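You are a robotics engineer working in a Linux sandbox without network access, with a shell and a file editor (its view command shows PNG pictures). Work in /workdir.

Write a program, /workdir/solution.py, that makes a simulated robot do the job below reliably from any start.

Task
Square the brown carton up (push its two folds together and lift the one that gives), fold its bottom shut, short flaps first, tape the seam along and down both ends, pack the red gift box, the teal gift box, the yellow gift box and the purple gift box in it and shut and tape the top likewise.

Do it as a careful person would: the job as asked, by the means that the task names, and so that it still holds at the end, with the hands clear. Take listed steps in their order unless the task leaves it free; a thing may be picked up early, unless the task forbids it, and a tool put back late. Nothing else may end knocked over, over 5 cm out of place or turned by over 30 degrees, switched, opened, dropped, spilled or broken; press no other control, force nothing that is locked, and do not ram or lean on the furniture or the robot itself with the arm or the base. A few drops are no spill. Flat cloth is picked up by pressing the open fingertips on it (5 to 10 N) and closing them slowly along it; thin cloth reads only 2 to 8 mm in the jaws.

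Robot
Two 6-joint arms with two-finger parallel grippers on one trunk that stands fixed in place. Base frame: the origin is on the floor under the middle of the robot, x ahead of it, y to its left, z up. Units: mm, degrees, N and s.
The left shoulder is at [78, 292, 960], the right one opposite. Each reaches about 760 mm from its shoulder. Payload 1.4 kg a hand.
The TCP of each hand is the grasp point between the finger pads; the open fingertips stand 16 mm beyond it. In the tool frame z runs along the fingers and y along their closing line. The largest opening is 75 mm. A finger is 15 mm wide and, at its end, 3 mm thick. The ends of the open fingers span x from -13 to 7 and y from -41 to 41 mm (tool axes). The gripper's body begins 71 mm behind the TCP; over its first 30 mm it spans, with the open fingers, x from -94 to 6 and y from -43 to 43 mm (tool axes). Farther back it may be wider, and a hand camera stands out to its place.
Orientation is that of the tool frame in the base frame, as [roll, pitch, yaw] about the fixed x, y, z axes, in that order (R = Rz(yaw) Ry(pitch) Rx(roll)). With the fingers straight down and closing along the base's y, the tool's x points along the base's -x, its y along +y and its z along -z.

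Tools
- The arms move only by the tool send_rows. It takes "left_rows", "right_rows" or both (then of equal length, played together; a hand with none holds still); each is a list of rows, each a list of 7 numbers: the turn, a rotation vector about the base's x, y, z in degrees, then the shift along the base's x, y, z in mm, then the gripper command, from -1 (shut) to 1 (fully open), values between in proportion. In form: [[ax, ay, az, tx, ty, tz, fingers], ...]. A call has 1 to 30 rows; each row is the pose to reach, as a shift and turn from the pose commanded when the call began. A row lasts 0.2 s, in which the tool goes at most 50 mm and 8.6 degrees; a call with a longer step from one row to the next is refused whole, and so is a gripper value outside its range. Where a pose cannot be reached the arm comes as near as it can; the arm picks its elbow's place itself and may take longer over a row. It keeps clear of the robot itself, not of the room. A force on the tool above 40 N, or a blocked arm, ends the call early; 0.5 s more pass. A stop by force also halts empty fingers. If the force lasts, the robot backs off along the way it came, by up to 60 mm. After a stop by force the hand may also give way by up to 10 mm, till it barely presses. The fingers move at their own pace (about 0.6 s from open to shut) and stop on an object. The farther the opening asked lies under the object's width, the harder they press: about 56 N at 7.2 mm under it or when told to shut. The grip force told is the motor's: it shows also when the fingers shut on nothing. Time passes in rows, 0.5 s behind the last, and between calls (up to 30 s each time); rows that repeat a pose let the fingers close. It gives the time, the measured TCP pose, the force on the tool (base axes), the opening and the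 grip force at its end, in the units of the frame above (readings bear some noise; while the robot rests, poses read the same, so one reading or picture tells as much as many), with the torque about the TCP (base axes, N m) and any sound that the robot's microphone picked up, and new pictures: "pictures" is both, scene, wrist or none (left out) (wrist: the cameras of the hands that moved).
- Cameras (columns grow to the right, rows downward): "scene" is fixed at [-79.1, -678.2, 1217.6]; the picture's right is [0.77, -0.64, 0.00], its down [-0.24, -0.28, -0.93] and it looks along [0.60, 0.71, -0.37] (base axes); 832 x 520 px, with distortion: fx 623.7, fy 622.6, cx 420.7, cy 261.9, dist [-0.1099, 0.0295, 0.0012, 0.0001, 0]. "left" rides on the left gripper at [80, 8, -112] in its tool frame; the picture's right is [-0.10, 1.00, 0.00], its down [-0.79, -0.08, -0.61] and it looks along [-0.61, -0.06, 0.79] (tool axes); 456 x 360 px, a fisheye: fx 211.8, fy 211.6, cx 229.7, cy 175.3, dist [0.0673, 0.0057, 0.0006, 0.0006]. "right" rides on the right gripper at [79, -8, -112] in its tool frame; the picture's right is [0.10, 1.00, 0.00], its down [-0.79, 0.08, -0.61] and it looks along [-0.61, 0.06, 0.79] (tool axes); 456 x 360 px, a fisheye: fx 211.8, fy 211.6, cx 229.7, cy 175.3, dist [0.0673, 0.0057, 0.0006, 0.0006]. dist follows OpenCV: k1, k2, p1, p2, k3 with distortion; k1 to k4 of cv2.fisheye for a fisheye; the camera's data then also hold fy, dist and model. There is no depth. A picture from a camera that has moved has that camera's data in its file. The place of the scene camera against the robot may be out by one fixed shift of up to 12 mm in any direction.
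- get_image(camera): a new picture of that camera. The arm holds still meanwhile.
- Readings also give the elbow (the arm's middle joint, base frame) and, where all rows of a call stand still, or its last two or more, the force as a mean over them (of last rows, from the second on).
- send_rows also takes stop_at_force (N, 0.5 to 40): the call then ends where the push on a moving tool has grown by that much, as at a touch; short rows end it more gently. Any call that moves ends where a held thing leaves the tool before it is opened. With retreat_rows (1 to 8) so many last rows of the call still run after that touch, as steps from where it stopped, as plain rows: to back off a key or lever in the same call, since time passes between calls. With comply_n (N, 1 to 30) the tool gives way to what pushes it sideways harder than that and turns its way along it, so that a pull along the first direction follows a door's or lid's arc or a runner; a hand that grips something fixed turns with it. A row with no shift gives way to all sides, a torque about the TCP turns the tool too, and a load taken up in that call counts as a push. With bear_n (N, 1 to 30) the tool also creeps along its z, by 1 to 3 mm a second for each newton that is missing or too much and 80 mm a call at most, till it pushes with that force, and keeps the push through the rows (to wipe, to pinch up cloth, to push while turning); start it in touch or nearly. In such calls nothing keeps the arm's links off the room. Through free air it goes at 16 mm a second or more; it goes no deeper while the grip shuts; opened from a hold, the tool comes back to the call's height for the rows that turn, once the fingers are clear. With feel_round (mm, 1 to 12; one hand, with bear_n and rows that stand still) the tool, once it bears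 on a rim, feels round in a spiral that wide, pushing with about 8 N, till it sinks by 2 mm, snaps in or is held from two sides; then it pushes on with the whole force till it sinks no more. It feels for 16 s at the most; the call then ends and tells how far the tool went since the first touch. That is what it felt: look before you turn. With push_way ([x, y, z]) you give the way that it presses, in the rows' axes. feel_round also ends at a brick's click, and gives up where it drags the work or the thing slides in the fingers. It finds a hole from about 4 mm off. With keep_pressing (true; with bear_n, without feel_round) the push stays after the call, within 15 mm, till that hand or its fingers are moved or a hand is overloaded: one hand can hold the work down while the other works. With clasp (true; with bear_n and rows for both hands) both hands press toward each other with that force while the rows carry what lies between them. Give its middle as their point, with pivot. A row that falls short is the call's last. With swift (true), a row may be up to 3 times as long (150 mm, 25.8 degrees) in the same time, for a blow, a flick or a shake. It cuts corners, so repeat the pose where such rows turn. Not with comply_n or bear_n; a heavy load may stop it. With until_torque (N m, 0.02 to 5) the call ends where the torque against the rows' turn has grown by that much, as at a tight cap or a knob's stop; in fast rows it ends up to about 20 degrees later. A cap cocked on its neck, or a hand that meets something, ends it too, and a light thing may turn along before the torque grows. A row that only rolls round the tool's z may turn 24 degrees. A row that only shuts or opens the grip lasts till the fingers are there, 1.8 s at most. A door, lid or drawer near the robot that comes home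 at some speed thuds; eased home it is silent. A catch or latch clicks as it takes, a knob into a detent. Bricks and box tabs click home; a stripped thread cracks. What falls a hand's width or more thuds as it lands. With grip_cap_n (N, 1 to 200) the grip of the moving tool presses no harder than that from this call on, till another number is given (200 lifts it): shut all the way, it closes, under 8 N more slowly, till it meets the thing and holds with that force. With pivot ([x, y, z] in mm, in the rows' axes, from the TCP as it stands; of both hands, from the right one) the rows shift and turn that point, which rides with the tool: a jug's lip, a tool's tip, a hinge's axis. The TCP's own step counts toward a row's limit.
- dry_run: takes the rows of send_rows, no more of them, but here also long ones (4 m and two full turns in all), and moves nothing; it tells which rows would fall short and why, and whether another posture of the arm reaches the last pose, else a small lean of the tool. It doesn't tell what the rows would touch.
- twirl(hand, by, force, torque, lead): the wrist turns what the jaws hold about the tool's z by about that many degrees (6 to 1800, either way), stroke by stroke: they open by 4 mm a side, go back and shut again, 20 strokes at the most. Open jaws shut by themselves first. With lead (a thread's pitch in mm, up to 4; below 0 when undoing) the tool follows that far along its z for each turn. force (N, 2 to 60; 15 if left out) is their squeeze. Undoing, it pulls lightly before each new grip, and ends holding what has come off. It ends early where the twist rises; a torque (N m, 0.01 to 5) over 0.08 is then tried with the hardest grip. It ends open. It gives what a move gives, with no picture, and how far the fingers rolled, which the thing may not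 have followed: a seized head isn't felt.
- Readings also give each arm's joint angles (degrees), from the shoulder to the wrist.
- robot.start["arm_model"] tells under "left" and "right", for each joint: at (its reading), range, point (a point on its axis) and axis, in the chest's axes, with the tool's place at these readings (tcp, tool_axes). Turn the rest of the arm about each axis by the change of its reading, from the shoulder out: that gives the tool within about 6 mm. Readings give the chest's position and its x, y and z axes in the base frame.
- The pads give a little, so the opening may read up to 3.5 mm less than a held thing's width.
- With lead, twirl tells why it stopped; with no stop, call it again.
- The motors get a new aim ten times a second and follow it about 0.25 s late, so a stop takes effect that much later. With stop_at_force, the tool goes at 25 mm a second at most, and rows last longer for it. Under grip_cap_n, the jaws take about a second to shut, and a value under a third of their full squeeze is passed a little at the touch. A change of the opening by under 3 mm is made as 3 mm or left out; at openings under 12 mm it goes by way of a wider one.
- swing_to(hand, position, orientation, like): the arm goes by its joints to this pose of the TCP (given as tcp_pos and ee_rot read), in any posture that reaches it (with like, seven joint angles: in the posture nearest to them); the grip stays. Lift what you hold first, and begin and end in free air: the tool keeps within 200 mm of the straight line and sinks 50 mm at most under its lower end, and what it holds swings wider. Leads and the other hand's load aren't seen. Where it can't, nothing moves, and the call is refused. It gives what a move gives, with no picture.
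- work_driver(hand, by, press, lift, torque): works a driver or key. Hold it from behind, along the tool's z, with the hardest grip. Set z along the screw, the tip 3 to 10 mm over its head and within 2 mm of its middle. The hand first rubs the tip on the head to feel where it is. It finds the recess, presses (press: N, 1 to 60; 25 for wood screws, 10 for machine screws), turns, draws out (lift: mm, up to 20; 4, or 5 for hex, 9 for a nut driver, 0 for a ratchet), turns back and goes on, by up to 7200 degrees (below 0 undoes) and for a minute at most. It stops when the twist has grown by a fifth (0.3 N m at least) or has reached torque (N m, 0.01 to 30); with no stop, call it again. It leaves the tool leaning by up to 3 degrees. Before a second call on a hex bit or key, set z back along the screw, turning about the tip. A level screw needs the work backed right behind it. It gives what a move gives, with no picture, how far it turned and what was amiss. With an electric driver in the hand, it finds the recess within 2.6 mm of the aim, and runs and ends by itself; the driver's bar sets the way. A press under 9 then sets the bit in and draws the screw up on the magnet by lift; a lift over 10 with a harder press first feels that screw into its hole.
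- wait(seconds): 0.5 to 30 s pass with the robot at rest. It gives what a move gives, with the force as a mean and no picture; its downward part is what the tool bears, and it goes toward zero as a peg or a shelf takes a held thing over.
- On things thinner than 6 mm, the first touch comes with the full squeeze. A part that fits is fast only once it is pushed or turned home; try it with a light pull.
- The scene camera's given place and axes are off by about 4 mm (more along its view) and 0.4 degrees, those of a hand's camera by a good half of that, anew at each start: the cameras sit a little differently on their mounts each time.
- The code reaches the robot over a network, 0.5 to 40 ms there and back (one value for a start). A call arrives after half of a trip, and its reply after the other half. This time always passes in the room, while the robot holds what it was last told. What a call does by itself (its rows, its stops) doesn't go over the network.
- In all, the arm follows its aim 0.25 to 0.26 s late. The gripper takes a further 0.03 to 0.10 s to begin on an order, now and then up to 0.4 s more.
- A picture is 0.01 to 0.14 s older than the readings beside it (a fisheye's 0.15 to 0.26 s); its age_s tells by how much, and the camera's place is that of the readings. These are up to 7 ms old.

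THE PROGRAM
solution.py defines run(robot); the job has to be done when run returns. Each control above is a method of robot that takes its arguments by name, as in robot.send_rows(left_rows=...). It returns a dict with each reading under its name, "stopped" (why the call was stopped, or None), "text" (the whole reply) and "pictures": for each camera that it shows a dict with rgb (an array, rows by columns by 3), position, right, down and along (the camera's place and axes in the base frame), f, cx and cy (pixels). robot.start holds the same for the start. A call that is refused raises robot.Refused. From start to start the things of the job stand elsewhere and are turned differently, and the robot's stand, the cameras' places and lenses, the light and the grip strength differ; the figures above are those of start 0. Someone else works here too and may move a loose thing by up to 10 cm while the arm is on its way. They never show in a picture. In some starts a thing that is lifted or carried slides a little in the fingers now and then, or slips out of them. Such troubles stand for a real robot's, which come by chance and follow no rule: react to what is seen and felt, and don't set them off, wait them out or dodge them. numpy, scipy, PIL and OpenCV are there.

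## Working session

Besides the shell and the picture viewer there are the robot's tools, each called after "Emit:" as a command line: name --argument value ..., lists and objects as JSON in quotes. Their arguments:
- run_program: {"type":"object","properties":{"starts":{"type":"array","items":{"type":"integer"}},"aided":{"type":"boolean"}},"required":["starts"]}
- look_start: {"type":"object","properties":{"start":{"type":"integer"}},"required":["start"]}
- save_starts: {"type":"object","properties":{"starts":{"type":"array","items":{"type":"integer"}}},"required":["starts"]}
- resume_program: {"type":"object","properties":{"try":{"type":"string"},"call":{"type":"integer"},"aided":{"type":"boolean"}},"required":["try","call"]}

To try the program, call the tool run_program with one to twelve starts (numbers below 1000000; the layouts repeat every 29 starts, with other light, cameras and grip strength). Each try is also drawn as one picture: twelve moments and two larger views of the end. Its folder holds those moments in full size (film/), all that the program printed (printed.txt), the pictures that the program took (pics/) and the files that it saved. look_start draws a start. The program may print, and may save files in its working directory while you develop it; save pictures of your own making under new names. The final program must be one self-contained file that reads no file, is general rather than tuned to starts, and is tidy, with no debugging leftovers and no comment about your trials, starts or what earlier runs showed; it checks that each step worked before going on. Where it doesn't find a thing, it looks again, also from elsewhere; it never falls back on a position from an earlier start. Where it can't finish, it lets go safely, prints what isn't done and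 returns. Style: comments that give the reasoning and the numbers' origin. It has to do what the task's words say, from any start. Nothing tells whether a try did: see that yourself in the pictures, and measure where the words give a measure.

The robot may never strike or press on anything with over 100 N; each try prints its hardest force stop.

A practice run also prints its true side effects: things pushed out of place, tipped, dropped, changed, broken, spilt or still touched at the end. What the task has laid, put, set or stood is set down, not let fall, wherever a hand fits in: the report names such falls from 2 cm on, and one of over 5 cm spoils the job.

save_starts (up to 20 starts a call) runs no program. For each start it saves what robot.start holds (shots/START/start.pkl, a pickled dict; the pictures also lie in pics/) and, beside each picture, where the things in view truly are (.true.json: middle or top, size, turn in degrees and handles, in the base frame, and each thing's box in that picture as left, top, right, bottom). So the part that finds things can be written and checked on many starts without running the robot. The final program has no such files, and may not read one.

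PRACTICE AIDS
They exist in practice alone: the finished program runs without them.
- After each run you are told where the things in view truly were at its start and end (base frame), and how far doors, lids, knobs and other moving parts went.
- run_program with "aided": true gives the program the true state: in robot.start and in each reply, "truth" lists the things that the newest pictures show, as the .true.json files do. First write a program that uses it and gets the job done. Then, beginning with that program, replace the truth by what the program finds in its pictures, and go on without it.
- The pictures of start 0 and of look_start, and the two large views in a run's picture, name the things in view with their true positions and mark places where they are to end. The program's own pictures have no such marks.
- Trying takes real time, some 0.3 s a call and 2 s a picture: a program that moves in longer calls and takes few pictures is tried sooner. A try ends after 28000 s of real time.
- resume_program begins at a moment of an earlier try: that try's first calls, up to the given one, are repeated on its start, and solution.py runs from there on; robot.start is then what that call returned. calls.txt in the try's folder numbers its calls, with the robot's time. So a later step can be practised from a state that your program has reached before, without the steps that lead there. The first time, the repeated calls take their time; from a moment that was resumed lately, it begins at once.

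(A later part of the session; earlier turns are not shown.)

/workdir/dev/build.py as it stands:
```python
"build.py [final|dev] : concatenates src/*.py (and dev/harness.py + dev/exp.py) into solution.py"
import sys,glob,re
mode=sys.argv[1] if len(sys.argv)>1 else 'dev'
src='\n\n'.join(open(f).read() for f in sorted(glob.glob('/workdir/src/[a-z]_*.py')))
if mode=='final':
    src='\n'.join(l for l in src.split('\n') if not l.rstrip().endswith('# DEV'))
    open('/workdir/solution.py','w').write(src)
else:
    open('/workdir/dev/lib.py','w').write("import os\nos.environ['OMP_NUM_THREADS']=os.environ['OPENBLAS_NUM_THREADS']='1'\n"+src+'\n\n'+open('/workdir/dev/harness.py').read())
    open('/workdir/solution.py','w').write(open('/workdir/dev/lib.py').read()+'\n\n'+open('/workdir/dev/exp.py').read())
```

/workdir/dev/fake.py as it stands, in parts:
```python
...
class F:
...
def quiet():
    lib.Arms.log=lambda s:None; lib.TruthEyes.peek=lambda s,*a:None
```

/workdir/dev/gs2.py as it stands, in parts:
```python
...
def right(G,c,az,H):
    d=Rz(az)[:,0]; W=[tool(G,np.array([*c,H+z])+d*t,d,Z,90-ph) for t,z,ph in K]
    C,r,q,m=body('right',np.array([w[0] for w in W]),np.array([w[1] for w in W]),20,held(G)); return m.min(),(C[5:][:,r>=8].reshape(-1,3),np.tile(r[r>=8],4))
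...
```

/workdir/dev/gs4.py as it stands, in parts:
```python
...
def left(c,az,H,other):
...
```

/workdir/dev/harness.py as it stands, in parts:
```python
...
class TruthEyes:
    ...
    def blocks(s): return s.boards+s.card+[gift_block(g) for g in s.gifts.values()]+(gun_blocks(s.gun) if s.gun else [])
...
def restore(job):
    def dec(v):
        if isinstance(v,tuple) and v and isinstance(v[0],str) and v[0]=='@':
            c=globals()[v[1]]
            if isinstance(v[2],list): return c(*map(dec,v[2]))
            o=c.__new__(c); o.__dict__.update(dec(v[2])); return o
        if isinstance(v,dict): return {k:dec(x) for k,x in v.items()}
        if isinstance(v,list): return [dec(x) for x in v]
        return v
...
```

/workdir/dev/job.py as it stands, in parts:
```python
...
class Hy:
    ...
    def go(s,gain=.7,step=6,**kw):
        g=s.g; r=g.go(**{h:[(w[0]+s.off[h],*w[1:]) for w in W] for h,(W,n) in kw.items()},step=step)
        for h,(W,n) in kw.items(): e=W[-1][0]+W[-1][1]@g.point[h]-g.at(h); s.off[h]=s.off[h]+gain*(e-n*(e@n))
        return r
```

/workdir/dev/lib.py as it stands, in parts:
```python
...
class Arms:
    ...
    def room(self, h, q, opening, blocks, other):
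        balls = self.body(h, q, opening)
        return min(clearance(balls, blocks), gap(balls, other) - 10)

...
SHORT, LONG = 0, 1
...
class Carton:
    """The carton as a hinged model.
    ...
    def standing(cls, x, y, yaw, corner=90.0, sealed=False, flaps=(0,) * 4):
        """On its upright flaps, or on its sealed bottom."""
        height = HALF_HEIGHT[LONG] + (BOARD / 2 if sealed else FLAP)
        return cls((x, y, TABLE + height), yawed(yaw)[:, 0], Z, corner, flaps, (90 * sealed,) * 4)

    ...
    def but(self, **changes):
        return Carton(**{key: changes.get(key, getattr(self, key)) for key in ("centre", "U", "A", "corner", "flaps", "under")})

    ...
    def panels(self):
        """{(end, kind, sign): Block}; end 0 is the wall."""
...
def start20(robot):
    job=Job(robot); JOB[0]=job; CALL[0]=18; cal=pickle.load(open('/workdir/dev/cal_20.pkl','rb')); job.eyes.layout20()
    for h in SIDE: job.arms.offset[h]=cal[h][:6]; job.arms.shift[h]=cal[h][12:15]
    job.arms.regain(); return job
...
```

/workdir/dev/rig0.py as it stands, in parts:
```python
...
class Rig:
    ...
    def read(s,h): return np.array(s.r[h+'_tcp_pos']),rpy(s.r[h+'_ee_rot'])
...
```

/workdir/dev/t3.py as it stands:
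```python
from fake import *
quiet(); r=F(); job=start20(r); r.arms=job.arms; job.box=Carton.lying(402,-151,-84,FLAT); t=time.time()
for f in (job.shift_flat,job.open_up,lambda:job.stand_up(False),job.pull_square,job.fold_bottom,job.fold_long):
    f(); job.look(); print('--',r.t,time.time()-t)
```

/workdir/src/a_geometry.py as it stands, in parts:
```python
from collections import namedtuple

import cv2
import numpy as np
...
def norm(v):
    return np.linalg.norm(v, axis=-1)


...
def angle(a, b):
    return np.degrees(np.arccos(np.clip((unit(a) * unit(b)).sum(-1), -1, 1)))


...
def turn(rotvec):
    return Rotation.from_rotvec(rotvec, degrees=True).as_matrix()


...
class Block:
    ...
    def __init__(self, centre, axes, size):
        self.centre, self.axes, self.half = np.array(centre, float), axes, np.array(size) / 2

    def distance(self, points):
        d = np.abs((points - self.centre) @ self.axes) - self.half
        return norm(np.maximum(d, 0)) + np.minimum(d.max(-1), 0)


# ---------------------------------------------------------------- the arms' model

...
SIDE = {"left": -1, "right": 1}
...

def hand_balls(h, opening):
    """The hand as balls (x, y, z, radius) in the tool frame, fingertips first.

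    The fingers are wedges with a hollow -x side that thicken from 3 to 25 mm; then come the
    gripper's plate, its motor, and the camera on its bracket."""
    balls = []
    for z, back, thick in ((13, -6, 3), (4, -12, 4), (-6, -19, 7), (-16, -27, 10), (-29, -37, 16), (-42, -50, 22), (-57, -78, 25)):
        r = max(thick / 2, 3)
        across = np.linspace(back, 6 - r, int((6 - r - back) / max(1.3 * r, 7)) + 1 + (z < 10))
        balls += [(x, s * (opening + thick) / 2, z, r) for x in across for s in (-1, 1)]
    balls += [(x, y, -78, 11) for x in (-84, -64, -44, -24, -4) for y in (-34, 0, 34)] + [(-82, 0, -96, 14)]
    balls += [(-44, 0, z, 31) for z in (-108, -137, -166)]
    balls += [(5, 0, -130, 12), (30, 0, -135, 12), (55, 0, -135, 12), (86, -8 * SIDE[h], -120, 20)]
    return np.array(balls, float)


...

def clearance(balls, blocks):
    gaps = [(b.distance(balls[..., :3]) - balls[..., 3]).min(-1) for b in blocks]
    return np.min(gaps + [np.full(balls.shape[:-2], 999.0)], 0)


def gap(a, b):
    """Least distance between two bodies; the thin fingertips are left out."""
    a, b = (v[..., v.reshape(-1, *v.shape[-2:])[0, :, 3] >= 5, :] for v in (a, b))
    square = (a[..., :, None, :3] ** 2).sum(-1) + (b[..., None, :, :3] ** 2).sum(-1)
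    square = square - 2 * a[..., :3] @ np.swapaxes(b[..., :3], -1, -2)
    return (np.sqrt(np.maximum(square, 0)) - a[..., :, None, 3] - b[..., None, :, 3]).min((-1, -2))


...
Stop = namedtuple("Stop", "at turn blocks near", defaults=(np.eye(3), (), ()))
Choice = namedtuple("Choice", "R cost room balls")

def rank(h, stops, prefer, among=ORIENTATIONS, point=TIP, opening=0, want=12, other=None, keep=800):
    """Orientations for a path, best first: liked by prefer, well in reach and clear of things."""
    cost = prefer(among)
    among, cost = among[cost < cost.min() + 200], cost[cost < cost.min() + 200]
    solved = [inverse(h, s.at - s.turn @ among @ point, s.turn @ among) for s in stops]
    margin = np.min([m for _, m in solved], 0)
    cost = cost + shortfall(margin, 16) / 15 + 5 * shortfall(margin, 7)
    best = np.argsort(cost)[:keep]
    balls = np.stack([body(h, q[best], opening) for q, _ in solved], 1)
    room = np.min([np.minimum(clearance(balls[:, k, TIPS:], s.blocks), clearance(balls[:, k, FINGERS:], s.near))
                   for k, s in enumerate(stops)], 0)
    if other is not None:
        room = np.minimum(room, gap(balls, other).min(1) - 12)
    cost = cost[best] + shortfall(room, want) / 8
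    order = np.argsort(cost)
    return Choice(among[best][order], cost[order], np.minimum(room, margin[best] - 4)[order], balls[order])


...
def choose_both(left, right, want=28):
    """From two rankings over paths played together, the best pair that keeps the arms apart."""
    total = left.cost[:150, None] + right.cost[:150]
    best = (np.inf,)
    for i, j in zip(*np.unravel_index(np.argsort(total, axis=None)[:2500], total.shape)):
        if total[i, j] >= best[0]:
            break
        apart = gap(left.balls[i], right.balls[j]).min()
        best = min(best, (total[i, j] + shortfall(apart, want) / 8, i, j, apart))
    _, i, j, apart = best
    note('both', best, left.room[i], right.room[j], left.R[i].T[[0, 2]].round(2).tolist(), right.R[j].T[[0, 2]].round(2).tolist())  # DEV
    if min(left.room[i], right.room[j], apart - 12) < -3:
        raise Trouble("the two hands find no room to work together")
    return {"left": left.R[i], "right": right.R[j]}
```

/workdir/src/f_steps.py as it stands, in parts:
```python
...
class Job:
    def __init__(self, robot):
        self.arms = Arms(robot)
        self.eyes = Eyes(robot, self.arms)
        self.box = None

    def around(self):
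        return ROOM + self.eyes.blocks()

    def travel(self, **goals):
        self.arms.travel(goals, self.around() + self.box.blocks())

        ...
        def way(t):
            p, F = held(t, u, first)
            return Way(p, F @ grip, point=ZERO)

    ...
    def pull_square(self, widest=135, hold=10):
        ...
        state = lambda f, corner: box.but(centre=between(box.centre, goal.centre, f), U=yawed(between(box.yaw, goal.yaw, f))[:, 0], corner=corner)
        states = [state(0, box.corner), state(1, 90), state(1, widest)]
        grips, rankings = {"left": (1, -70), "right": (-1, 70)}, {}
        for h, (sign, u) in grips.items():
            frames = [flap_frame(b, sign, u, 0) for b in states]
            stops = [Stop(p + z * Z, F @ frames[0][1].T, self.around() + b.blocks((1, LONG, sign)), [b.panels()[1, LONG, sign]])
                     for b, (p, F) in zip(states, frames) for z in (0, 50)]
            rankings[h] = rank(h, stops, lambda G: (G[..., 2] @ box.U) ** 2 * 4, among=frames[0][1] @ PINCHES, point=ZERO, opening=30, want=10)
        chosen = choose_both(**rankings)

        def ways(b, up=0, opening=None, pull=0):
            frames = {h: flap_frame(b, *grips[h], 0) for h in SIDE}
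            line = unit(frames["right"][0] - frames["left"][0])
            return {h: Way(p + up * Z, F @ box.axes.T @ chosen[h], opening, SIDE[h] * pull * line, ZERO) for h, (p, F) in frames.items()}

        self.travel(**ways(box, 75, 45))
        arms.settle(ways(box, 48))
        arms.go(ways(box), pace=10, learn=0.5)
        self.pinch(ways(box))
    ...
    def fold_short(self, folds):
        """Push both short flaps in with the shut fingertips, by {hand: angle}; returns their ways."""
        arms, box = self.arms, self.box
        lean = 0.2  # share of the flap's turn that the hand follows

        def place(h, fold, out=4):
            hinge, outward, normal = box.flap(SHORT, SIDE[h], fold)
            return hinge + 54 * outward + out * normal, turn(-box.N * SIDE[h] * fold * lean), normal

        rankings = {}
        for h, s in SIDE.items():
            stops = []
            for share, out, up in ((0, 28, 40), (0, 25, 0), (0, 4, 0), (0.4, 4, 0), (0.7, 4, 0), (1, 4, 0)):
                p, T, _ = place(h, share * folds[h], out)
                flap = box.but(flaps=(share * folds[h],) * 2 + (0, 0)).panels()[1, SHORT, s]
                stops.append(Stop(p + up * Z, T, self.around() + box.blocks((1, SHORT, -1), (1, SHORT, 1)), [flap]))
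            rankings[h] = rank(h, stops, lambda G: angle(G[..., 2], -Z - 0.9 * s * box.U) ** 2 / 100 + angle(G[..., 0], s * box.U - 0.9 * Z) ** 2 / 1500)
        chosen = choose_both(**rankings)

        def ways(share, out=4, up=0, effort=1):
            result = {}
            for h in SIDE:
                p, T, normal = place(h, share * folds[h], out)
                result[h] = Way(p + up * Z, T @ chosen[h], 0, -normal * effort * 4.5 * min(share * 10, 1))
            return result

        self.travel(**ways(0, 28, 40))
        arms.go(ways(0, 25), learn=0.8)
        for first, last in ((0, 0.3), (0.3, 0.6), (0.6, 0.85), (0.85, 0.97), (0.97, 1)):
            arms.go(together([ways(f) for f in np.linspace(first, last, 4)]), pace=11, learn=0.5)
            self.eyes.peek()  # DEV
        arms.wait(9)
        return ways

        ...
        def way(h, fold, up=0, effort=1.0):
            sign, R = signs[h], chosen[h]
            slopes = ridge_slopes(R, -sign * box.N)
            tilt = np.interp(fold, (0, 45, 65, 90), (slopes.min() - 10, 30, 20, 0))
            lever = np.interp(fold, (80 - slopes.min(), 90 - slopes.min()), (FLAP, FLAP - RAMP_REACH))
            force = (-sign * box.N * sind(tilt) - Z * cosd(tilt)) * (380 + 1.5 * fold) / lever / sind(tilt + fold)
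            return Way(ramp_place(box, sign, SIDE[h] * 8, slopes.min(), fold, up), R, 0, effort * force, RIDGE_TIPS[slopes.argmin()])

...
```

View /workdir/dev/z.png

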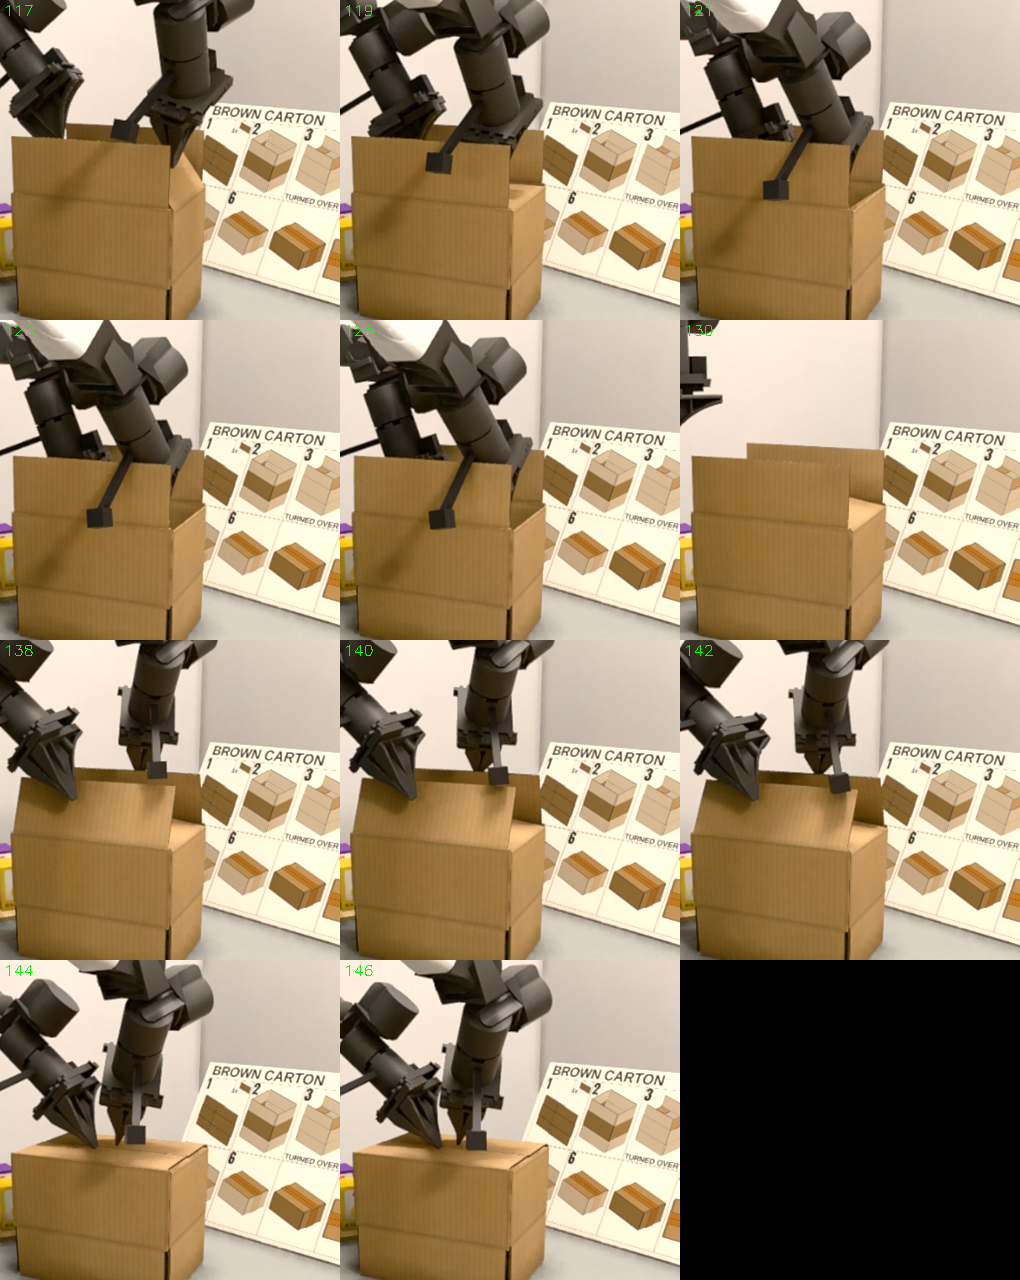

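```bash
cd /workdir && python3 - <<'EOF'
s=open('/workdir/src/a_geometry.py').read()
s=s.replace('''Choice = namedtuple("Choice", "R cost room balls")''','''Choice = namedtuple("Choice", "R cost room balls variant")''')
s=s.replace('''    return Choice(among[best][order], cost[order], np.minimum(room, margin[best] - 4)[order], balls[order])
''','''    return Choice(among[best][order], cost[order], np.minimum(room, margin[best] - 4)[order], balls[order], np.zeros(len(order)))


def merged(rankings):
    """One ranking from {variant of the path: its ranking}."""
    fields = [np.concatenate(f) for f in zip(*(r._replace(variant=r.variant + v) for v, r in rankings.items()))]
    order = np.argsort(fields[1])
    return Choice(*(f[order] for f in fields))
''')
s=s.replace('''    return {"left": left.R[i], "right": right.R[j]}''','''    return {"left": left.R[i], "right": right.R[j]}, {"left": left.variant[i], "right": right.variant[j]}''')
s=s.replace("left.room[i], right.room[j], left.R[i].T","left.room[i], right.room[j], left.variant[i], right.variant[j], left.R[i].T")
s=s.replace('''def clearance(balls, blocks):
    gaps = [(b.distance(balls[..., :3]) - balls[..., 3]).min(-1) for b in blocks]
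    return np.min(gaps + [np.full(balls.shape[:-2], 999.0)], 0)
''','''def clearance(balls, blocks, enough=60.0):
    """Least distance of each set of balls from the blocks, up to `enough`."""
    flat = balls.reshape(-1, 4).T.astype(np.float32)
    least = np.full(flat.shape[1], enough, np.float32)
    for block in blocks:
        close = np.flatnonzero(flat[2] - flat[3] < block.top + enough)
        least[close] = np.minimum(least[close], block.distance(flat[:3, close]) - flat[3, close])
    return least.reshape(balls.shape[:-1]).min(-1).astype(float)
''')
s=s.replace('''        self.centre, self.axes, self.half = np.array(centre, float), axes, np.array(size) / 2

    def distance(self, points):
        d = np.abs((points - self.centre) @ self.axes) - self.half
        return norm(np.maximum(d, 0)) + np.minimum(d.max(-1), 0)
''','''        self.centre, self.axes, self.half = np.array(centre, float), axes, np.array(size) / 2
        self.top = self.centre[2] + np.abs(axes[2]) @ self.half

    def distance(self, columns):
        centre, axes, half = (v.astype(columns.dtype) for v in (self.centre, self.axes, self.half))
        d = np.abs(axes.T @ (columns - centre[:, None])) - half[:, None]
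        return np.sqrt((np.maximum(d, 0) ** 2).sum(0)) + np.minimum(d.max(0), 0)
''')
s=s.replace('''    square = (a[..., :, None, :3] ** 2).sum(-1) + (b[..., None, :, :3] ** 2).sum(-1)
    square = square - 2 * a[..., :3] @ np.swapaxes(b[..., :3], -1, -2)
    return (np.sqrt(np.maximum(square, 0)) - a[..., :, None, 3] - b[..., None, :, 3]).min((-1, -2))''','''    a, b = ((v - [400, 0, 950, 0]).astype(np.float32) for v in (a, b))
    square = a[..., :3] @ np.swapaxes(-2 * b[..., :3], -1, -2)
    square += (a[..., :, None, :3] ** 2).sum(-1) + 1
    square += (b[..., None, :, :3] ** 2).sum(-1)
    return ((np.sqrt(square) - a[..., :, None, 3]).min(-2) - b[..., 3]).min(-1).astype(float)''')
s=s.replace("def hand_balls(h, opening):","@lru_cache\ndef hand_balls(h, opening):").replace("from collections import namedtuple\n","from collections import namedtuple\nfrom functools import lru_cache\n")
open('/workdir/src/a_geometry.py','w').write(s)
s=open('/workdir/src/f_steps.py').read()
s=s.replace("chosen = choose_both(**rankings)\n\n        def ways(b, up","chosen, _ = choose_both(**rankings)\n\n        def ways(b, up")
s=s.replace("chosen = choose_both(**rankings)\n\n        def way(h, fold","chosen, _ = choose_both(**rankings)\n\n        def way(h, fold")
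a=s.index("        def place(h, fold, out=4):"); b=s.index("        def ways(share, out=4")
s=s[:a]+'''        def place(h, fold, n, out):
            hinge, outward, normal = box.flap(SHORT, SIDE[h], fold)
            return hinge + 54 * outward + out * normal + n * box.N, turn(-box.N * SIDE[h] * fold * lean), normal

        def ranking(h, n):
            s, stops = SIDE[h], []
            for share, out, up in ((0, 28, 40), (0, 25, 0), (0, 4, 0), (0.4, 4, 0), (0.7, 4, 0), (1.03, 4, 0)):
                p, T, _ = place(h, share * folds[h], n, out)
                flap = box.but(flaps=(share * folds[h],) * 2 + (0, 0)).panels()[1, SHORT, s]
                stops.append(Stop(p + up * Z, T, self.around() + box.blocks((1, SHORT, -1), (1, SHORT, 1)), [flap]))
            return rank(h, stops, lambda G: angle(G[..., 2], -Z - 0.9 * s * box.U) ** 2 / 100 + abs(n) / 10, keep=500, want=14)

        chosen, aside = choose_both(**{h: merged({n: ranking(h, n) for n in (-36, -18, 0, 18)}) for h in SIDE})

'''+s[b:]
s=s.replace("place(h, share * folds[h], out)\n                result","place(h, share * folds[h], aside[h], out)\n                result")
open('/workdir/src/f_steps.py','w').write(s)
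s=open('/workdir/dev/harness.py').read()
s=s.replace("o=c.__new__(c); o.__dict__.update(dec(v[2])); return o","o=c.__new__(c); o.__dict__.update(dec(v[2]))\n            if c is Block: o.__init__(o.centre,o.axes,2*o.half)\n            return o")
open('/workdir/dev/harness.py','w').write(s)
EOF
python3 dev/build.py; python3 -m cProfile -s tottime dev/t3.py 2>&1 | grep -v travel | cut -c1-150 | head -40
```

```text
lie 2348.9 0.0 450.0 -120.0 -84.0
-- 13.1 0.5581552982330322
choose left 1.5 5.1 [[-0.12 0.99 -0.11] [0.63 -0.02 -0.78]]
-- 58.9 3.0964369773864746
spot [ 445. -135.  744.] 11.2
stand 4.7 9.4 -25 26 [[0.98 -0 0.17] [0 -1 -0] [0.17 0 -0.98]]
pinch [0]
-- 84.9 4.346458673477173
spot [ 445. -135.  744.] 11.2
both [26.39 0 0 25.07] -1.5 4.4 0.0 0.0 [[-0.44 0.56 -0.71] [0.44 -0.56 -0.71]] [[-0.5 0.65 -0.57] [0.35 -0.45 -0.82]]
pinch [0 0]
-- 118.4 6.366698980331421
both [59.62 2 12 24.65] 8.5 -1.8 0.0 0.0 [[-0.39 0.54 -0.74] [0.49 -0.57 -0.67]] [[-0.86 -0.18 -0.49] [0.34 0.53 -0.78]]
-- 149.9 10.108916759490967
both [1.65 24 13 28.48] 13.7 8.8 0.0 0.0 [[-0.82 -0.56 -0.12] [0.49 -0.57 -0.67]] [[-0.36 -0.58 -0.73] [0.27 0.68 -0.68]]
LAG left 101.0
LAG left 131.0
-- 183.0 13.49625015258789
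         2412154 function calls (2394820 primitive calls) in 14.311 seconds

   Ordered by: internal time

   ncalls  tottime  percall  cumtime  percall filename:lineno(function)
    75274    3.528    0.000    3.528    0.000 {method 'reduce' of 'numpy.ufunc' objects}
     2342    3.107    0.001    6.720    0.003 lib.py:196(gap)
      720    1.751    0.002    3.444    0.005 lib.py:186(clearance)
    12594    1.180    0.000    1.356    0.000 lib.py:88(distance)
      564    0.526    0.001    0.933    0.002 lib.py:173(body)
     2516    0.397    0.000    0.765    0.000 lib.py:128(inverse)
    77540    0.233    0.000    0.233    0.000 lib.py:23(sind)
     7026    0.208    0.000    0.210    0.000 lib.py:198(<genexpr>)
       27    0.201    0.007    1.625    0.060 lib.py:227(rank)
    12594    0.196    0.000    0.196    0.000 {method 'nonzero' of 'numpy.ndarray' objects}
     4526    0.193    0.000    0.716    0.000 lib.py:112(chain)
    91/88    0.138    0.002    0.143    0.002 {built-in method _imp.create_dynamic}
    42557    0.131    0.000    0.131    0.000 lib.py:27(cosd)
    12160    0.129    0.000    0.144    0.000 shape_base.py:380(stack)
    34979    0.127    0.000    0.494    0.000 lib.py:60(about)
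      365    0.116    0.000    0.866    0.002 lib.py:329(body)
     7026    0.113    0.000    0.136    0.000 lib.py:199(<genexpr>)
```

```bash
cd /workdir && cat > dev/t4.py <<'EOF'
from fake import *
quiet(); r=F(); job=start20(r); r.arms=job.arms; box=Carton.standing(454,-144,-52); self=job
folds={'left':145,'right':145}
for lean in (0.2,0.1,0.35):
    def place(h, fold, n, out):
        hinge, outward, normal = box.flap(SHORT, SIDE[h], fold)
        return hinge + 54 * outward + out * normal + n * box.N, turn(-box.N * SIDE[h] * fold * lean), normal
    def ranking(h, n):
        s, stops = SIDE[h], []
        for share, out, up in ((0, 28, 40), (0, 25, 0), (0, 4, 0), (0.4, 4, 0), (0.7, 4, 0), (1.03, 4, 0)):
            p, T, _ = place(h, share * folds[h], n, out)
            flap = box.but(flaps=(share * folds[h],) * 2 + (0, 0)).panels()[1, SHORT, s]
            stops.append(Stop(p + up * Z, T, self.around() + box.blocks((1, SHORT, -1), (1, SHORT, 1)), [flap]))
        r=rank(h, stops, lambda G: angle(G[..., 2], -Z - 0.9 * s * box.U) ** 2 / 100 + abs(n) / 10, keep=1500, want=14)
        if lean==.2: print(h,n,[(round(r.cost[k]),round(r.room[k]),(box.axes.T@r.R[k]).T[[0,2]].round(1).tolist()) for k in (0,5)])
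        return r
    c,v=choose_both(**{h: merged({n: ranking(h, n) for n in (-36, -18, 0, 18,36)}) for h in SIDE})
    print(lean,{h:(box.axes.T@R).T[[0,2]].round(1).tolist() for h,R in c.items()})
EOF
python3 dev/t4.py 2>&1 | cut -c1-200
```

```text
left -36 [(10, 7, [[-0.7, 0.1, -0.7], [0.7, -0.2, -0.7]]), (15, 6, [[-0.5, -0.7, -0.5], [0.7, -0.0, -0.7]])]
left -18 [(5, 7, [[-0.7, 0.0, -0.7], [0.7, -0.1, -0.7]]), (9, 6, [[-0.6, -0.4, -0.7], [0.7, 0.1, -0.7]])]
left 0 [(4, 6, [[-0.7, 0.0, -0.7], [0.7, -0.1, -0.7]]), (5, 8, [[-0.7, -0.2, -0.7], [0.7, 0.2, -0.7]])]
left 18 [(6, 8, [[-0.7, 0.0, -0.7], [0.7, 0.0, -0.7]]), (8, 7, [[-0.7, 0.2, -0.7], [0.7, -0.1, -0.7]])]
left 36 [(8, 8, [[-0.7, 0.0, -0.7], [0.7, 0.2, -0.7]]), (12, 6, [[-0.6, 0.0, -0.8], [0.8, 0.1, -0.6]])]
right -36 [(65, -2, [[0.1, -0.9, -0.3], [0.0, 0.3, -0.9]]), (78, -3, [[-0.1, -0.9, -0.3], [0.0, 0.3, -0.9]])]
right -18 [(54, -1, [[-0.0, -0.9, -0.5], [-0.1, 0.5, -0.9]]), (57, 1, [[0.9, -0.4, 0.2], [0.3, 0.2, -0.9]])]
right 0 [(41, 3, [[0.9, -0.3, 0.0], [0.1, 0.3, -1.0]]), (50, -1, [[0.9, -0.4, -0.1], [0.0, 0.3, -0.9]])]
right 18 [(26, 9, [[1.0, -0.2, -0.0], [0.0, 0.3, -0.9]]), (40, 4, [[-1.0, 0.1, -0.1], [0.1, 0.4, -0.9]])]
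right 36 [(26, 10, [[0.9, -0.3, -0.2], [-0.1, 0.5, -0.9]]), (35, 4, [[-1.0, 0.0, -0.1], [0.1, 0.4, -0.9]])]
both [95.22 7 35 9.42] 6.3 2.5 0.0 36.0 [[-0.56 0.44 -0.7] [0.39 -0.6 -0.7]] [[-0.67 0.74 -0] [0.4 0.36 -0.84]]
0.2 {'left': [[-0.7, -0.2, -0.7], [0.7, -0.1, -0.7]], 'right': [[-1.0, -0.1, -0.0], [-0.0, 0.5, -0.8]]}
both [93.2 114 4 9.12] 2.1 5.3 -18.0 36.0 [[-0.86 -0.47 -0.21] [0.37 -0.29 -0.88]] [[0.48 -0.81 -0.34] [0.26 0.5 -0.83]]
0.1 {'left': [[-0.2, -1.0, -0.2], [0.5, 0.1, -0.9]], 'right': [[0.9, -0.1, -0.3], [-0.2, 0.5, -0.8]]}
both [96.42 1 9 31.18] 9.0 -7.0 0.0 36.0 [[-0.18 0.29 -0.94] [0.6 -0.72 -0.34]] [[-0.9 0.43 -0.03] [0.35 0.7 -0.63]]
Traceback (most recent call last):
  File "/workdir/dev/t4.py", line 17, in <module>
    c,v=choose_both(**{h: merged({n: ranking(h, n) for n in (-36, -18, 0, 18,36)}) for h in SIDE})
        ~~~~~~~~~~~^^^^^^^^^^^^^^^^^^^^^^^^^^^^^^^^^^^^^^^^^^^^^^^^^^^^^^^^^^^^^^^^^^^^^^^^^^^^^^^
  File "/workdir/dev/lib.py", line 273, in choose_both
    raise Trouble("the two hands find no room to work together")
lib.Trouble: the two hands find no room to work together
```

```bash
cd /workdir && cat > dev/t4.py <<'EOF'
from fake import *
quiet(); r=F(); job=start20(r); r.arms=job.arms; self=job; lib.note=lambda *a:print(*map(lib._f,a[:6]))
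for xy in ((454,-144),(430,-110),(500,-180)):
  box=Carton.standing(*xy,-52)
  for rad in (54,44,36):
    def place(h, fold, n, out):
        hinge, outward, normal = box.flap(SHORT, SIDE[h], fold)
        return hinge + rad * outward + out * normal + n * box.N, np.eye(3), normal
    def ranking(h, n):
        s, stops = SIDE[h], []
        for fold in (100,148):
            p, T, _ = place(h, fold, n, 4)
            flap = box.but(flaps=(fold,) * 2 + (0, 0)).panels()[1, SHORT, s]
            stops.append(Stop(p, T, self.around() + box.blocks((1, SHORT, -1), (1, SHORT, 1)), [flap]))
        return rank(h, stops, lambda G: angle(G[..., 2], -Z) ** 2 / 200 + abs(n) / 10, keep=1000, want=14)
    try:
        c,v=choose_both(**{h: merged({n: ranking(h, n) for n in (-45,-30, -15, 0, 15,30,45)}) for h in SIDE})
        print(xy,rad,{h:(box.axes.T@R).T[[0,2]].round(1).tolist() for h,R in c.items()})
    except Trouble: pass
EOF
python3 dev/t4.py 2>&1 | cut -c1-200
```

```text
both [44.71 13 57 15] 2.4 11.5 0.0 -30.0
(454, -144) 54 {'left': [[-0.9, -0.0, -0.4], [0.4, -0.0, -0.9]], 'right': [[-0.1, -1.0, -0.1], [0.1, 0.0, -1.0]]}
both [20.6 2 41 32.21] 4.1 12.4 0.0 -15.0
(454, -144) 44 {'left': [[-0.9, -0.0, -0.4], [0.4, -0.1, -0.9]], 'right': [[-0.2, -1.0, -0.2], [0.1, 0.2, -1.0]]}
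both [17.1 0 16 25.88] 3.9 11.2 0.0 0.0
(454, -144) 36 {'left': [[-0.0, -1.0, -0.3], [0.2, 0.3, -0.9]], 'right': [[0.9, -0.4, -0.1], [-0.1, 0.2, -1.0]]}
both [115.22 1 108 -1.4] 8.8 9.1 0.0 -30.0
both [19.34 7 56 18.81] 8.0 12.4 0.0 -15.0
(430, -110) 44 {'left': [[-1.0, -0.0, -0.3], [0.3, -0.1, -1.0]], 'right': [[-0.2, -1.0, -0.2], [0.1, 0.2, -1.0]]}
both [9.54 1 54 33.16] 7.9 11.5 -15.0 0.0
(430, -110) 36 {'left': [[-0.0, -1.0, -0.1], [0.1, 0.1, -1.0]], 'right': [[-0.1, -0.9, -0.3], [0.0, 0.3, -0.9]]}
both [57.06 9 0 44.33] -5.5 13.1 0.0 0.0
both [47.67 0 0 52.35] -4.0 12.0 0.0 0.0
both [34.94 0 0 43.29] -1.1 10.8 0.0 0.0
(500, -180) 36 {'left': [[0.0, 1.0, -0.2], [0.4, -0.2, -0.9]], 'right': [[1.0, -0.3, -0.0], [0.0, 0.1, -1.0]]}
```

```bash
cd /workdir && python3 - <<'EOF'
s=open('/workdir/src/f_steps.py').read()
a=s.index("        lean = 0.2  # share"); b=s.index("        def ways(share, out=4")
s=s[:a]+'''        lean = {"left": 0.12, "right": 0}  # share of the flap's turn that the hand follows

        def place(h, fold, n, out):
            hinge, outward, normal = box.flap(SHORT, SIDE[h], fold)
            return hinge + 44 * outward + out * normal + n * box.N, turn(-box.N * SIDE[h] * fold * lean[h]), normal

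        def ranking(h, n):
            s, stops = SIDE[h], []
            for share, out, up in ((0, 32, 0), (0.3, 4, 0), (0.7, 4, 0), (1.02, 4, 0)):
                p, T, _ = place(h, share * folds[h], n, out)
                flap = box.but(flaps=(share * folds[h],) * 2 + (0, 0)).panels()[1, SHORT, s]
                stops.append(Stop(p + up * Z, T, self.around() + box.blocks((1, SHORT, -1), (1, SHORT, 1)), [flap]))
            return rank(h, stops, lambda G: angle(G[..., 2], -Z - 0.4 * s * box.U) ** 2 / 200 + abs(n) / 10, keep=600, want=14)

        chosen, aside = choose_both(**{h: merged({n: ranking(h, n) for n in (-30, -15, 0, 15)}) for h in SIDE})

'''+s[b:]
s=s.replace("effort * 4.5 * min(share * 10, 1))","effort * 5.3 * min(share * 8, 1))").replace("self.travel(**ways(0, 28, 40))\n        arms.go(ways(0, 25), learn=0.8)","self.travel(**ways(0, 38, 50))\n        arms.go(ways(0, 32), learn=0.8)")
open('/workdir/src/f_steps.py','w').write(s)
EOF
python3 dev/build.py; python3 dev/t3.py 2>&1 | grep -v travel | cut -c1-150 | tail -8; cat dev/gunkin.py | cut -c1-200; sed -n '/^def take_gun/,$p' dev/job.py | cut -c1-260; ls runs | tail -12 | tr '\n' ' '
```

```text
pinch [0 0]
-- 118.4 4.731038808822632
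both [14.15 0 38 35.08] 8.0 10.1 0.0 -15.0 [[-0.5 0.65 -0.57] [0.33 -0.47 -0.82]] [[-0.81 -0.48 -0.33] [0.28 0.17 -0.95]]
-- 152.20000000000002 7.582941293716431
both [1.65 24 13 28.48] 13.7 8.8 0.0 0.0 [[-0.82 -0.56 -0.12] [0.49 -0.57 -0.67]] [[-0.36 -0.58 -0.73] [0.27 0.68 -0.68]]
LAG left 101.0
LAG left 131.0
-- 185.3 10.303757429122925
from rig1 import *
def grasp(beta,typ,x=-62):
    cb,sb=np.cos(np.radians(beta)),np.sin(np.radians(beta))
    return frame((sb,0,-cb),typ*np.array([cb,0,sb])),np.array([x,-17,-6.])-[141,-50,0]
def tool(G,P,d,n,al):
    Rt,pt=G; c,s=np.cos(np.radians(al)),np.sin(np.radians(al)); X=-(d*c+n*s); Y=n*c-d*s; Rg=np.array([X,Y,np.cross(X,Y)]).T
    return P+Rg@pt,Rg@Rt
def take_gun(g,gun,turn=40):
    g.point=dict(g.point,right=np.zeros(3)); g.easy=False; g.gun=True; g.loc=lambda p:p
    p,R=lying(gun,GA,0); g.joint(right=(p+120*Z,R,.3)); g.track(right=(p+50*Z,R)); g.track(right=(p+4*Z,R),step=12)
    g.go(right=(p+2*Z,R,-1),hold=5,grip_cap_n=200); g.go(right=(p+2*Z,R,-1,2.5*Z),step=8)
    g.go(right=[(lying(gun,GA,a)[0]+2*Z,lying(gun,GA,a)[1],-1,2.5*Z) for a in np.linspace(0,turn,5)],turn=4); p,R=lying(gun,GA,turn)
    g.go(right=(p,R,-1),step=5); g.go(right=(p,R,.3),hold=3); g.go(right=(p+80*Z,R,.3)); g.look('right')
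    t=g.T.get('red tape gun',{'centre':gun,'yaw':gun[2]+turn}); p,R=lying((*t['centre'][:2],t['yaw']),GB,0)
    g.joint(right=(p+70*Z,R,.3)); g.track(right=(p+45*Z,R,.3)); g.track(right=(p,R,.3),step=12); g.track(right=(p,R,.3))
    g.go(right=(p,R,-1),hold=5); g.go(right=(p+40*Z,R,-1,4.5*Z),step=8); g.go(right=(p+200*Z,R,-1,4.5*Z),step=20); g.look('right')

RIDGE0=np.array([[x,y,16.] for x in (-8,7) for y in (-3,3)]); RIDGE=unit(np.array([[x,y,z] for x,z in ((-33,-20),(7,-20)) for y in (-11,11)])-RIDGE0)
def ramp(G,inward):
    "slope of the fingers' lowest ridge, seen along the flap's edge"
    D=np.einsum('...ij,kj->...ki',G,RIDGE); return np.degrees(np.arctan2(D[...,2],D@inward))
class Long:
    def __init__(s,g,b,h,u,beta=42,reach=24): s.g,s.b,s.h,s.u,s.beta,s.reach=g,b,h,u,beta,reach; s.s=SIDE[h]; s.inw=-s.s*b.N
    def place(s,t,up=0):
        e=min(s.beta,90-t); r=76.4
        return s.b.P(s.u,s.s*76.75,4)+s.inw*(r*sind(t)-s.reach*cosd(e)-1.75*cosd(t))+Z*(r*cosd(t)-s.reach*sind(e)+1.75*sind(t)+up)-s.inw*min(up,25)*.6
    def force(s,t):
        a=np.interp(t,(0,45,65,90),(s.beta-10,30,20,0)); r=np.interp(t,(80-s.beta,90-s.beta),(76.4,76.4-s.reach))
        return (s.inw*sind(a)-Z*cosd(a))*(380+1.5*t)/r/sind(a+t)
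    def cands(s,O):
        b=s.b; path=[]
        for t,up in ((0,40),(0,0),(30,0),(60,0),(90,0)):
            K=carton_boxes(b.C,b.B,(90,90),(t,t)); path.append((s.place(t,up),[K[1,'long',1],K[1,'long',-1],Box(b.C,b.B,(227,101,157))]))
        G=GRID; cost=(ramp(G,s.inw).min(-1)-s.beta)**2/20+np.maximum(0,G[:,:,2]@b.U*s.s+.4)**2*30+np.maximum(0,.2-G[:,:,0]@b.U*s.s)**2*30; marg=np.min([ikv(s.h,p-G@TIP,G)[1] for p,_ in path],0)
        cost=cost+np.maximum(0,18-marg)**2/20+1e3*(marg<8); i=np.argsort(cost)[:1000]; G,cost=G[i],cost[i]; cl=99
        Cs=[]
        for p,K in path: C,r,_,_=body(s.h,p-G@TIP,G,0); Cs.append(C); cl=np.minimum(cl,np.minimum(clearance(C,r,O),clearance(C,r,K,len(r)-31)))
        cost=cost+np.maximum(0,18-cl)**2/10; i=np.argsort(cost)[:200]; return G[i],cost[i],np.stack(Cs,1)[i],r
    def use(s,R): s.R=R; e=ramp(R,s.inw); s.beta=e.min(); s.pt=RIDGE0[e.argmin()]; s.b.show(R,e)
    def at(s,t,up=0,f=1,F=0*Z): return (s.place(t,up)-s.R@s.pt,s.R,-1,s.force(t)*f+F)
def fold_long(g,C,U,O):
    b=Top(g,C,U); L={h:Long(g,b,h,s*5) for h,s in SIDE.items()}; A=[L[h].cands(O) for h in SIDE]; c,Rl,Rr,d=pair(*A,want=25); say(c,d,A[0][1][0],A[1][1][0])
    L['left'].use(Rl); L['right'].use(Rr); g.point={h:L[h].pt for h in SIDE}; at=lambda *a,**k:{h:L[h].at(*a,**k) for h in SIDE}
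    g.easy=True; g.joint(**at(0,60,0)); g.easy=False; g.track(**at(0,25,0),step=15); g.track(**at(0,12,0),step=15); g.look('scene')
    g.go(**at(0,0,.7),step=8); g.look('scene'); a=0
    for c in (15,30,50,70,92): g.track(.4,**seq([at(t) for t in np.linspace(a,c,3)[1:]]),step=8); g.look('scene'); a=c
    g.go(**at(92,F=-3*Z),hold=28); g.look('scene'); g.corr={h:np.zeros(6) for h in SIDE}
    g.go(**seq([at(t,f=.2) for t in (90,70,45)]),step=12); g.easy=True; g.go(**at(35,50,0)); g.look('scene')
def holder(g,b,u,O):
    "left open gripper over the seam"
    best=[]
    for pitch in range(35,90,5):
        for s in (1,-1):
            R=frame(b.U*cosd(pitch)-Z*sind(pitch),-s*b.U); W=np.array([b.P(u,0,z)-R@TIP for z in (5,30,60)]); C,r,q,m=body('left',W,np.array([R]*3),75)
            best.append((min(m.min(),7)+min(clearance(C,r,O+[Box(b.C,b.B,(227,101,157))],30).min(),15)+pitch/20,pitch,s,R))
    sc,pitch,s,R=max(best,key=lambda e:e[0]); say('holder',sc,pitch,s); return R
def hold_down(g,b,u,R,F=18):
    g.point=dict(g.point,left=TIP); g.easy=True; g.joint(left=tip(b.P(u,0,95),R,1)); g.easy=False; g.track(left=tip(b.P(u,0,65),R,1),step=15)
    for z,o,f in ((45,.9,8),(30,.4,12),(15,.1,15),(4,-.1,F)): g.go(left=tip(b.P(u,0,z),R,o,-f*Z),step=8); g.look('scene')
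def standing(g):
    a,b=[np.array(g.T[f'brown carton {s} wall']['centre']) for s in ('left','right')]; return (a+b)/2,unit((b-a)*[1,1,0])
class Hy:
    "hybrid: Cartesian offset learnt across the normal"
    def __init__(s,g): s.g=g; s.off={h:np.zeros(3) for h in SIDE}
    def go(s,gain=.7,step=6,**kw):
        g=s.g; r=g.go(**{h:[(w[0]+s.off[h],*w[1:]) for w in W] for h,(W,n) in kw.items()},step=step)
        for h,(W,n) in kw.items(): e=W[-1][0]+W[-1][1]@g.point[h]-g.at(h); s.off[h]=s.off[h]+gain*(e-n*(e@n))
        return r
046_start20 047_start20 048_start20 049_start20 050_start20 051_start20 052_start20 053_start20 054_start20 055_start20 056_start20 057_start20 
```

```bash
cd /workdir && for r in 051 052 053 054; do echo "--- $r"; cat runs/${r}_start20/solution.py | cut -c1-260 | tail -32; done
```

```text
--- 051
import sys; sys.path.insert(0,'/workdir/dev')
from job import *
def run(robot):
    g=Rig1(robot,20); g.n0=152; g.look('scene'); g.gun=True; g.easy=False
    C,U=(np.array([503.,-146,866]),Rz(-82)[:,0]) if robot.start['clock']==0 else standing(g); say(C,U)
    b=Top(g,C,U); g.point=dict(left=TIP,right=GB[0].T@-GB[1]); Rl=frame(U*cosd(40)-Z*sind(40),-U)
    gun=lambda u,z,ph,F=0*Z:(*tool(GB,b.P(u,0,z),-U,Z,90-ph),-1,F+4.5*Z)
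    def look(): g.look('scene'); say('      F',b.M@g.force('right')-4.3*Z,b.M@g.force('left'))
    left=lambda f:tip(b.P(-54,-14,7),Rl,.4,-11*Z+f*U); now=lambda:g.loc(g.at('right'))
    def step(*a,f=0,gain=.5,**k): g.go(left=left(f),right=gun(*a),step=5,**k); look()
    step(127,-45,-3,-6*U,f=4); u=now()[0]
    for z in (-30,-15,0): step(u,z,-3,-6*U+1.5*Z,f=4)
    step(u,22,0,-1*U+2*Z,f=0); step(u-26,24,3,-1*U); step(u-26,18,3,-1*U-6*Z); step(u-50,18,3,-2*U-6*Z,f=1); step(u-75,18,3,-2*U-6*Z,f=1)
    g.look('left')
    g.go(left=[tip(b.P(-56,-12,12),Rl,.4),tip(b.P(-80,-12,40),Rl,.4)],step=8); look()
    g.dump()
--- 052
import sys; sys.path.insert(0,'/workdir/dev')
from job import *
def run(robot):
    g=Rig1(robot,20); g.n0=160; g.look('scene'); g.gun=True; g.easy=False
    C,U=(np.array([503.,-116,866]),Rz(-80)[:,0]) if robot.start['clock']==0 else standing(g); say(C,U)
    b=Top(g,C,U); g.point=dict(left=TIP,right=GB[0].T@-GB[1]); Rl=frame(U*cosd(40)-Z*sind(40),-U); H=Hy(g)
    gun=lambda u,z,ph,F=0*Z:(*tool(GB,b.P(u,0,z),-U,Z,90-ph),-1,F+4.5*Z)
    def look(): g.look('scene'); say('      F',b.M@g.force('right')-4.3*Z)
    def step(*a,n=Z,**k): H.go(right=([gun(*a)],n),**k); look()
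    step(80,18,0,-1*U-3*Z); step(70,18,0,-1*U-7*Z); step(50,18,0,-1*U-7*Z)
    pl=g.at('left'); g.go(left=[tip(pl+5*Z,Rl,.4),tip(pl+40*Z-20*U,Rl,.4)],step=10); look(); g.easy=True; g.joint(left=([330,300,1080],frame((.5,-.2,-1),(-1,0,0)))); g.easy=False
    for u,ph in ((20,12),(-20,26),(-60,40),(-95,52)): step(u,18,ph,-1*U-7*Z)
    g.dump()
--- 053
import sys; sys.path.insert(0,'/workdir/dev')
from job import *
def run(robot):
    g=Rig1(robot,20); g.n0=178; g.look('scene'); g.gun=True; g.easy=False
    C,U=np.array([499.,-109,866]),Rz(-80)[:,0]
    b=Top(g,C,U); g.point=dict(left=TIP,right=GB[0].T@-GB[1]); H=Hy(g)
    gun=lambda u,z,ph,F=0*Z:(*tool(GB,b.P(u,0,z),-U,Z,90-ph),-1,F+4.5*Z)
    def look(): g.look('scene'); say('      F',b.M@g.force('right')-4.3*Z)
    def step(*a,n=Z,**k): H.go(right=([gun(*a)],n),**k); look()
    step(-104,18,55,-6*Z); step(-108,20,55,-1*Z)
    for u,z in ((-135,18),(-150,-5),(-140,-40),(-132,-52)): step(u,z,56,n=0*Z)
    step(-124,-52,56,n=U); step(-124,-52,56,2*U,n=U)
    for ph in (46,38,30,22): step(-130,-52,ph,n=U)
    g.go(right=[gun(-170,-50,40),gun(-170,90,40)],step=10); g.joint(right=gun(150,80,0)); g.look('scene')
    view(g,'left',b.P(-113,0,-30),U*.8+b.N*.2-Z*.5,220,obstacles(g.T)+[Box(C,b.B,(227,110,157))])
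    g.dump()
--- 054
import sys; sys.path.insert(0,'/workdir/dev')
from job import *
def run(robot):
    g=Rig1(robot,20); g.n0=178; g.look('scene'); g.gun=True; g.easy=False
    C,U=np.array([499.,-109,866]),Rz(-80)[:,0]
    b=Top(g,C,U); g.point=dict(left=TIP,right=GB[0].T@-GB[1]); H=Hy(g)
    gun=lambda u,z,ph,F=0*Z:(*tool(GB,b.P(u,0,z),-U,Z,90-ph),-1,F+4.5*Z)
    def look(): g.look('scene'); say('      F',b.M@g.force('right')-4.3*Z)
    def step(*a,n=Z,**k): H.go(right=([gun(*a)],n),**k); look()
    g.joint(left=([190,345,1000],DOWN,-1)); say(apart(body('left',*g.pose('left'),0)[:2],body('right',*gun(-150,-5,56)[:2],20)[:2]))
    step(-104,18,55,-6*Z); step(-108,20,55,-1*Z)
    for u,z in ((-135,18),(-150,-5),(-140,-40),(-132,-52)): step(u,z,56,n=0*Z)
    step(-124,-52,56,n=U); step(-124,-52,56,2*U,n=U)
    for ph in (46,38,30,22): step(-130,-52,ph,n=U)
    g.go(right=[gun(-160,-50,40),gun(-150,50,40),gun(-50,60,20)],step=10); g.joint(right=gun(170,60,0)); g.look('scene')
    view(g,'left',b.P(-113,0,-30),U*.8+b.N*.2-Z*.5,220,obstacles(g.T)+[Box(C,b.B,(227,110,157))])
    g.dump()
```

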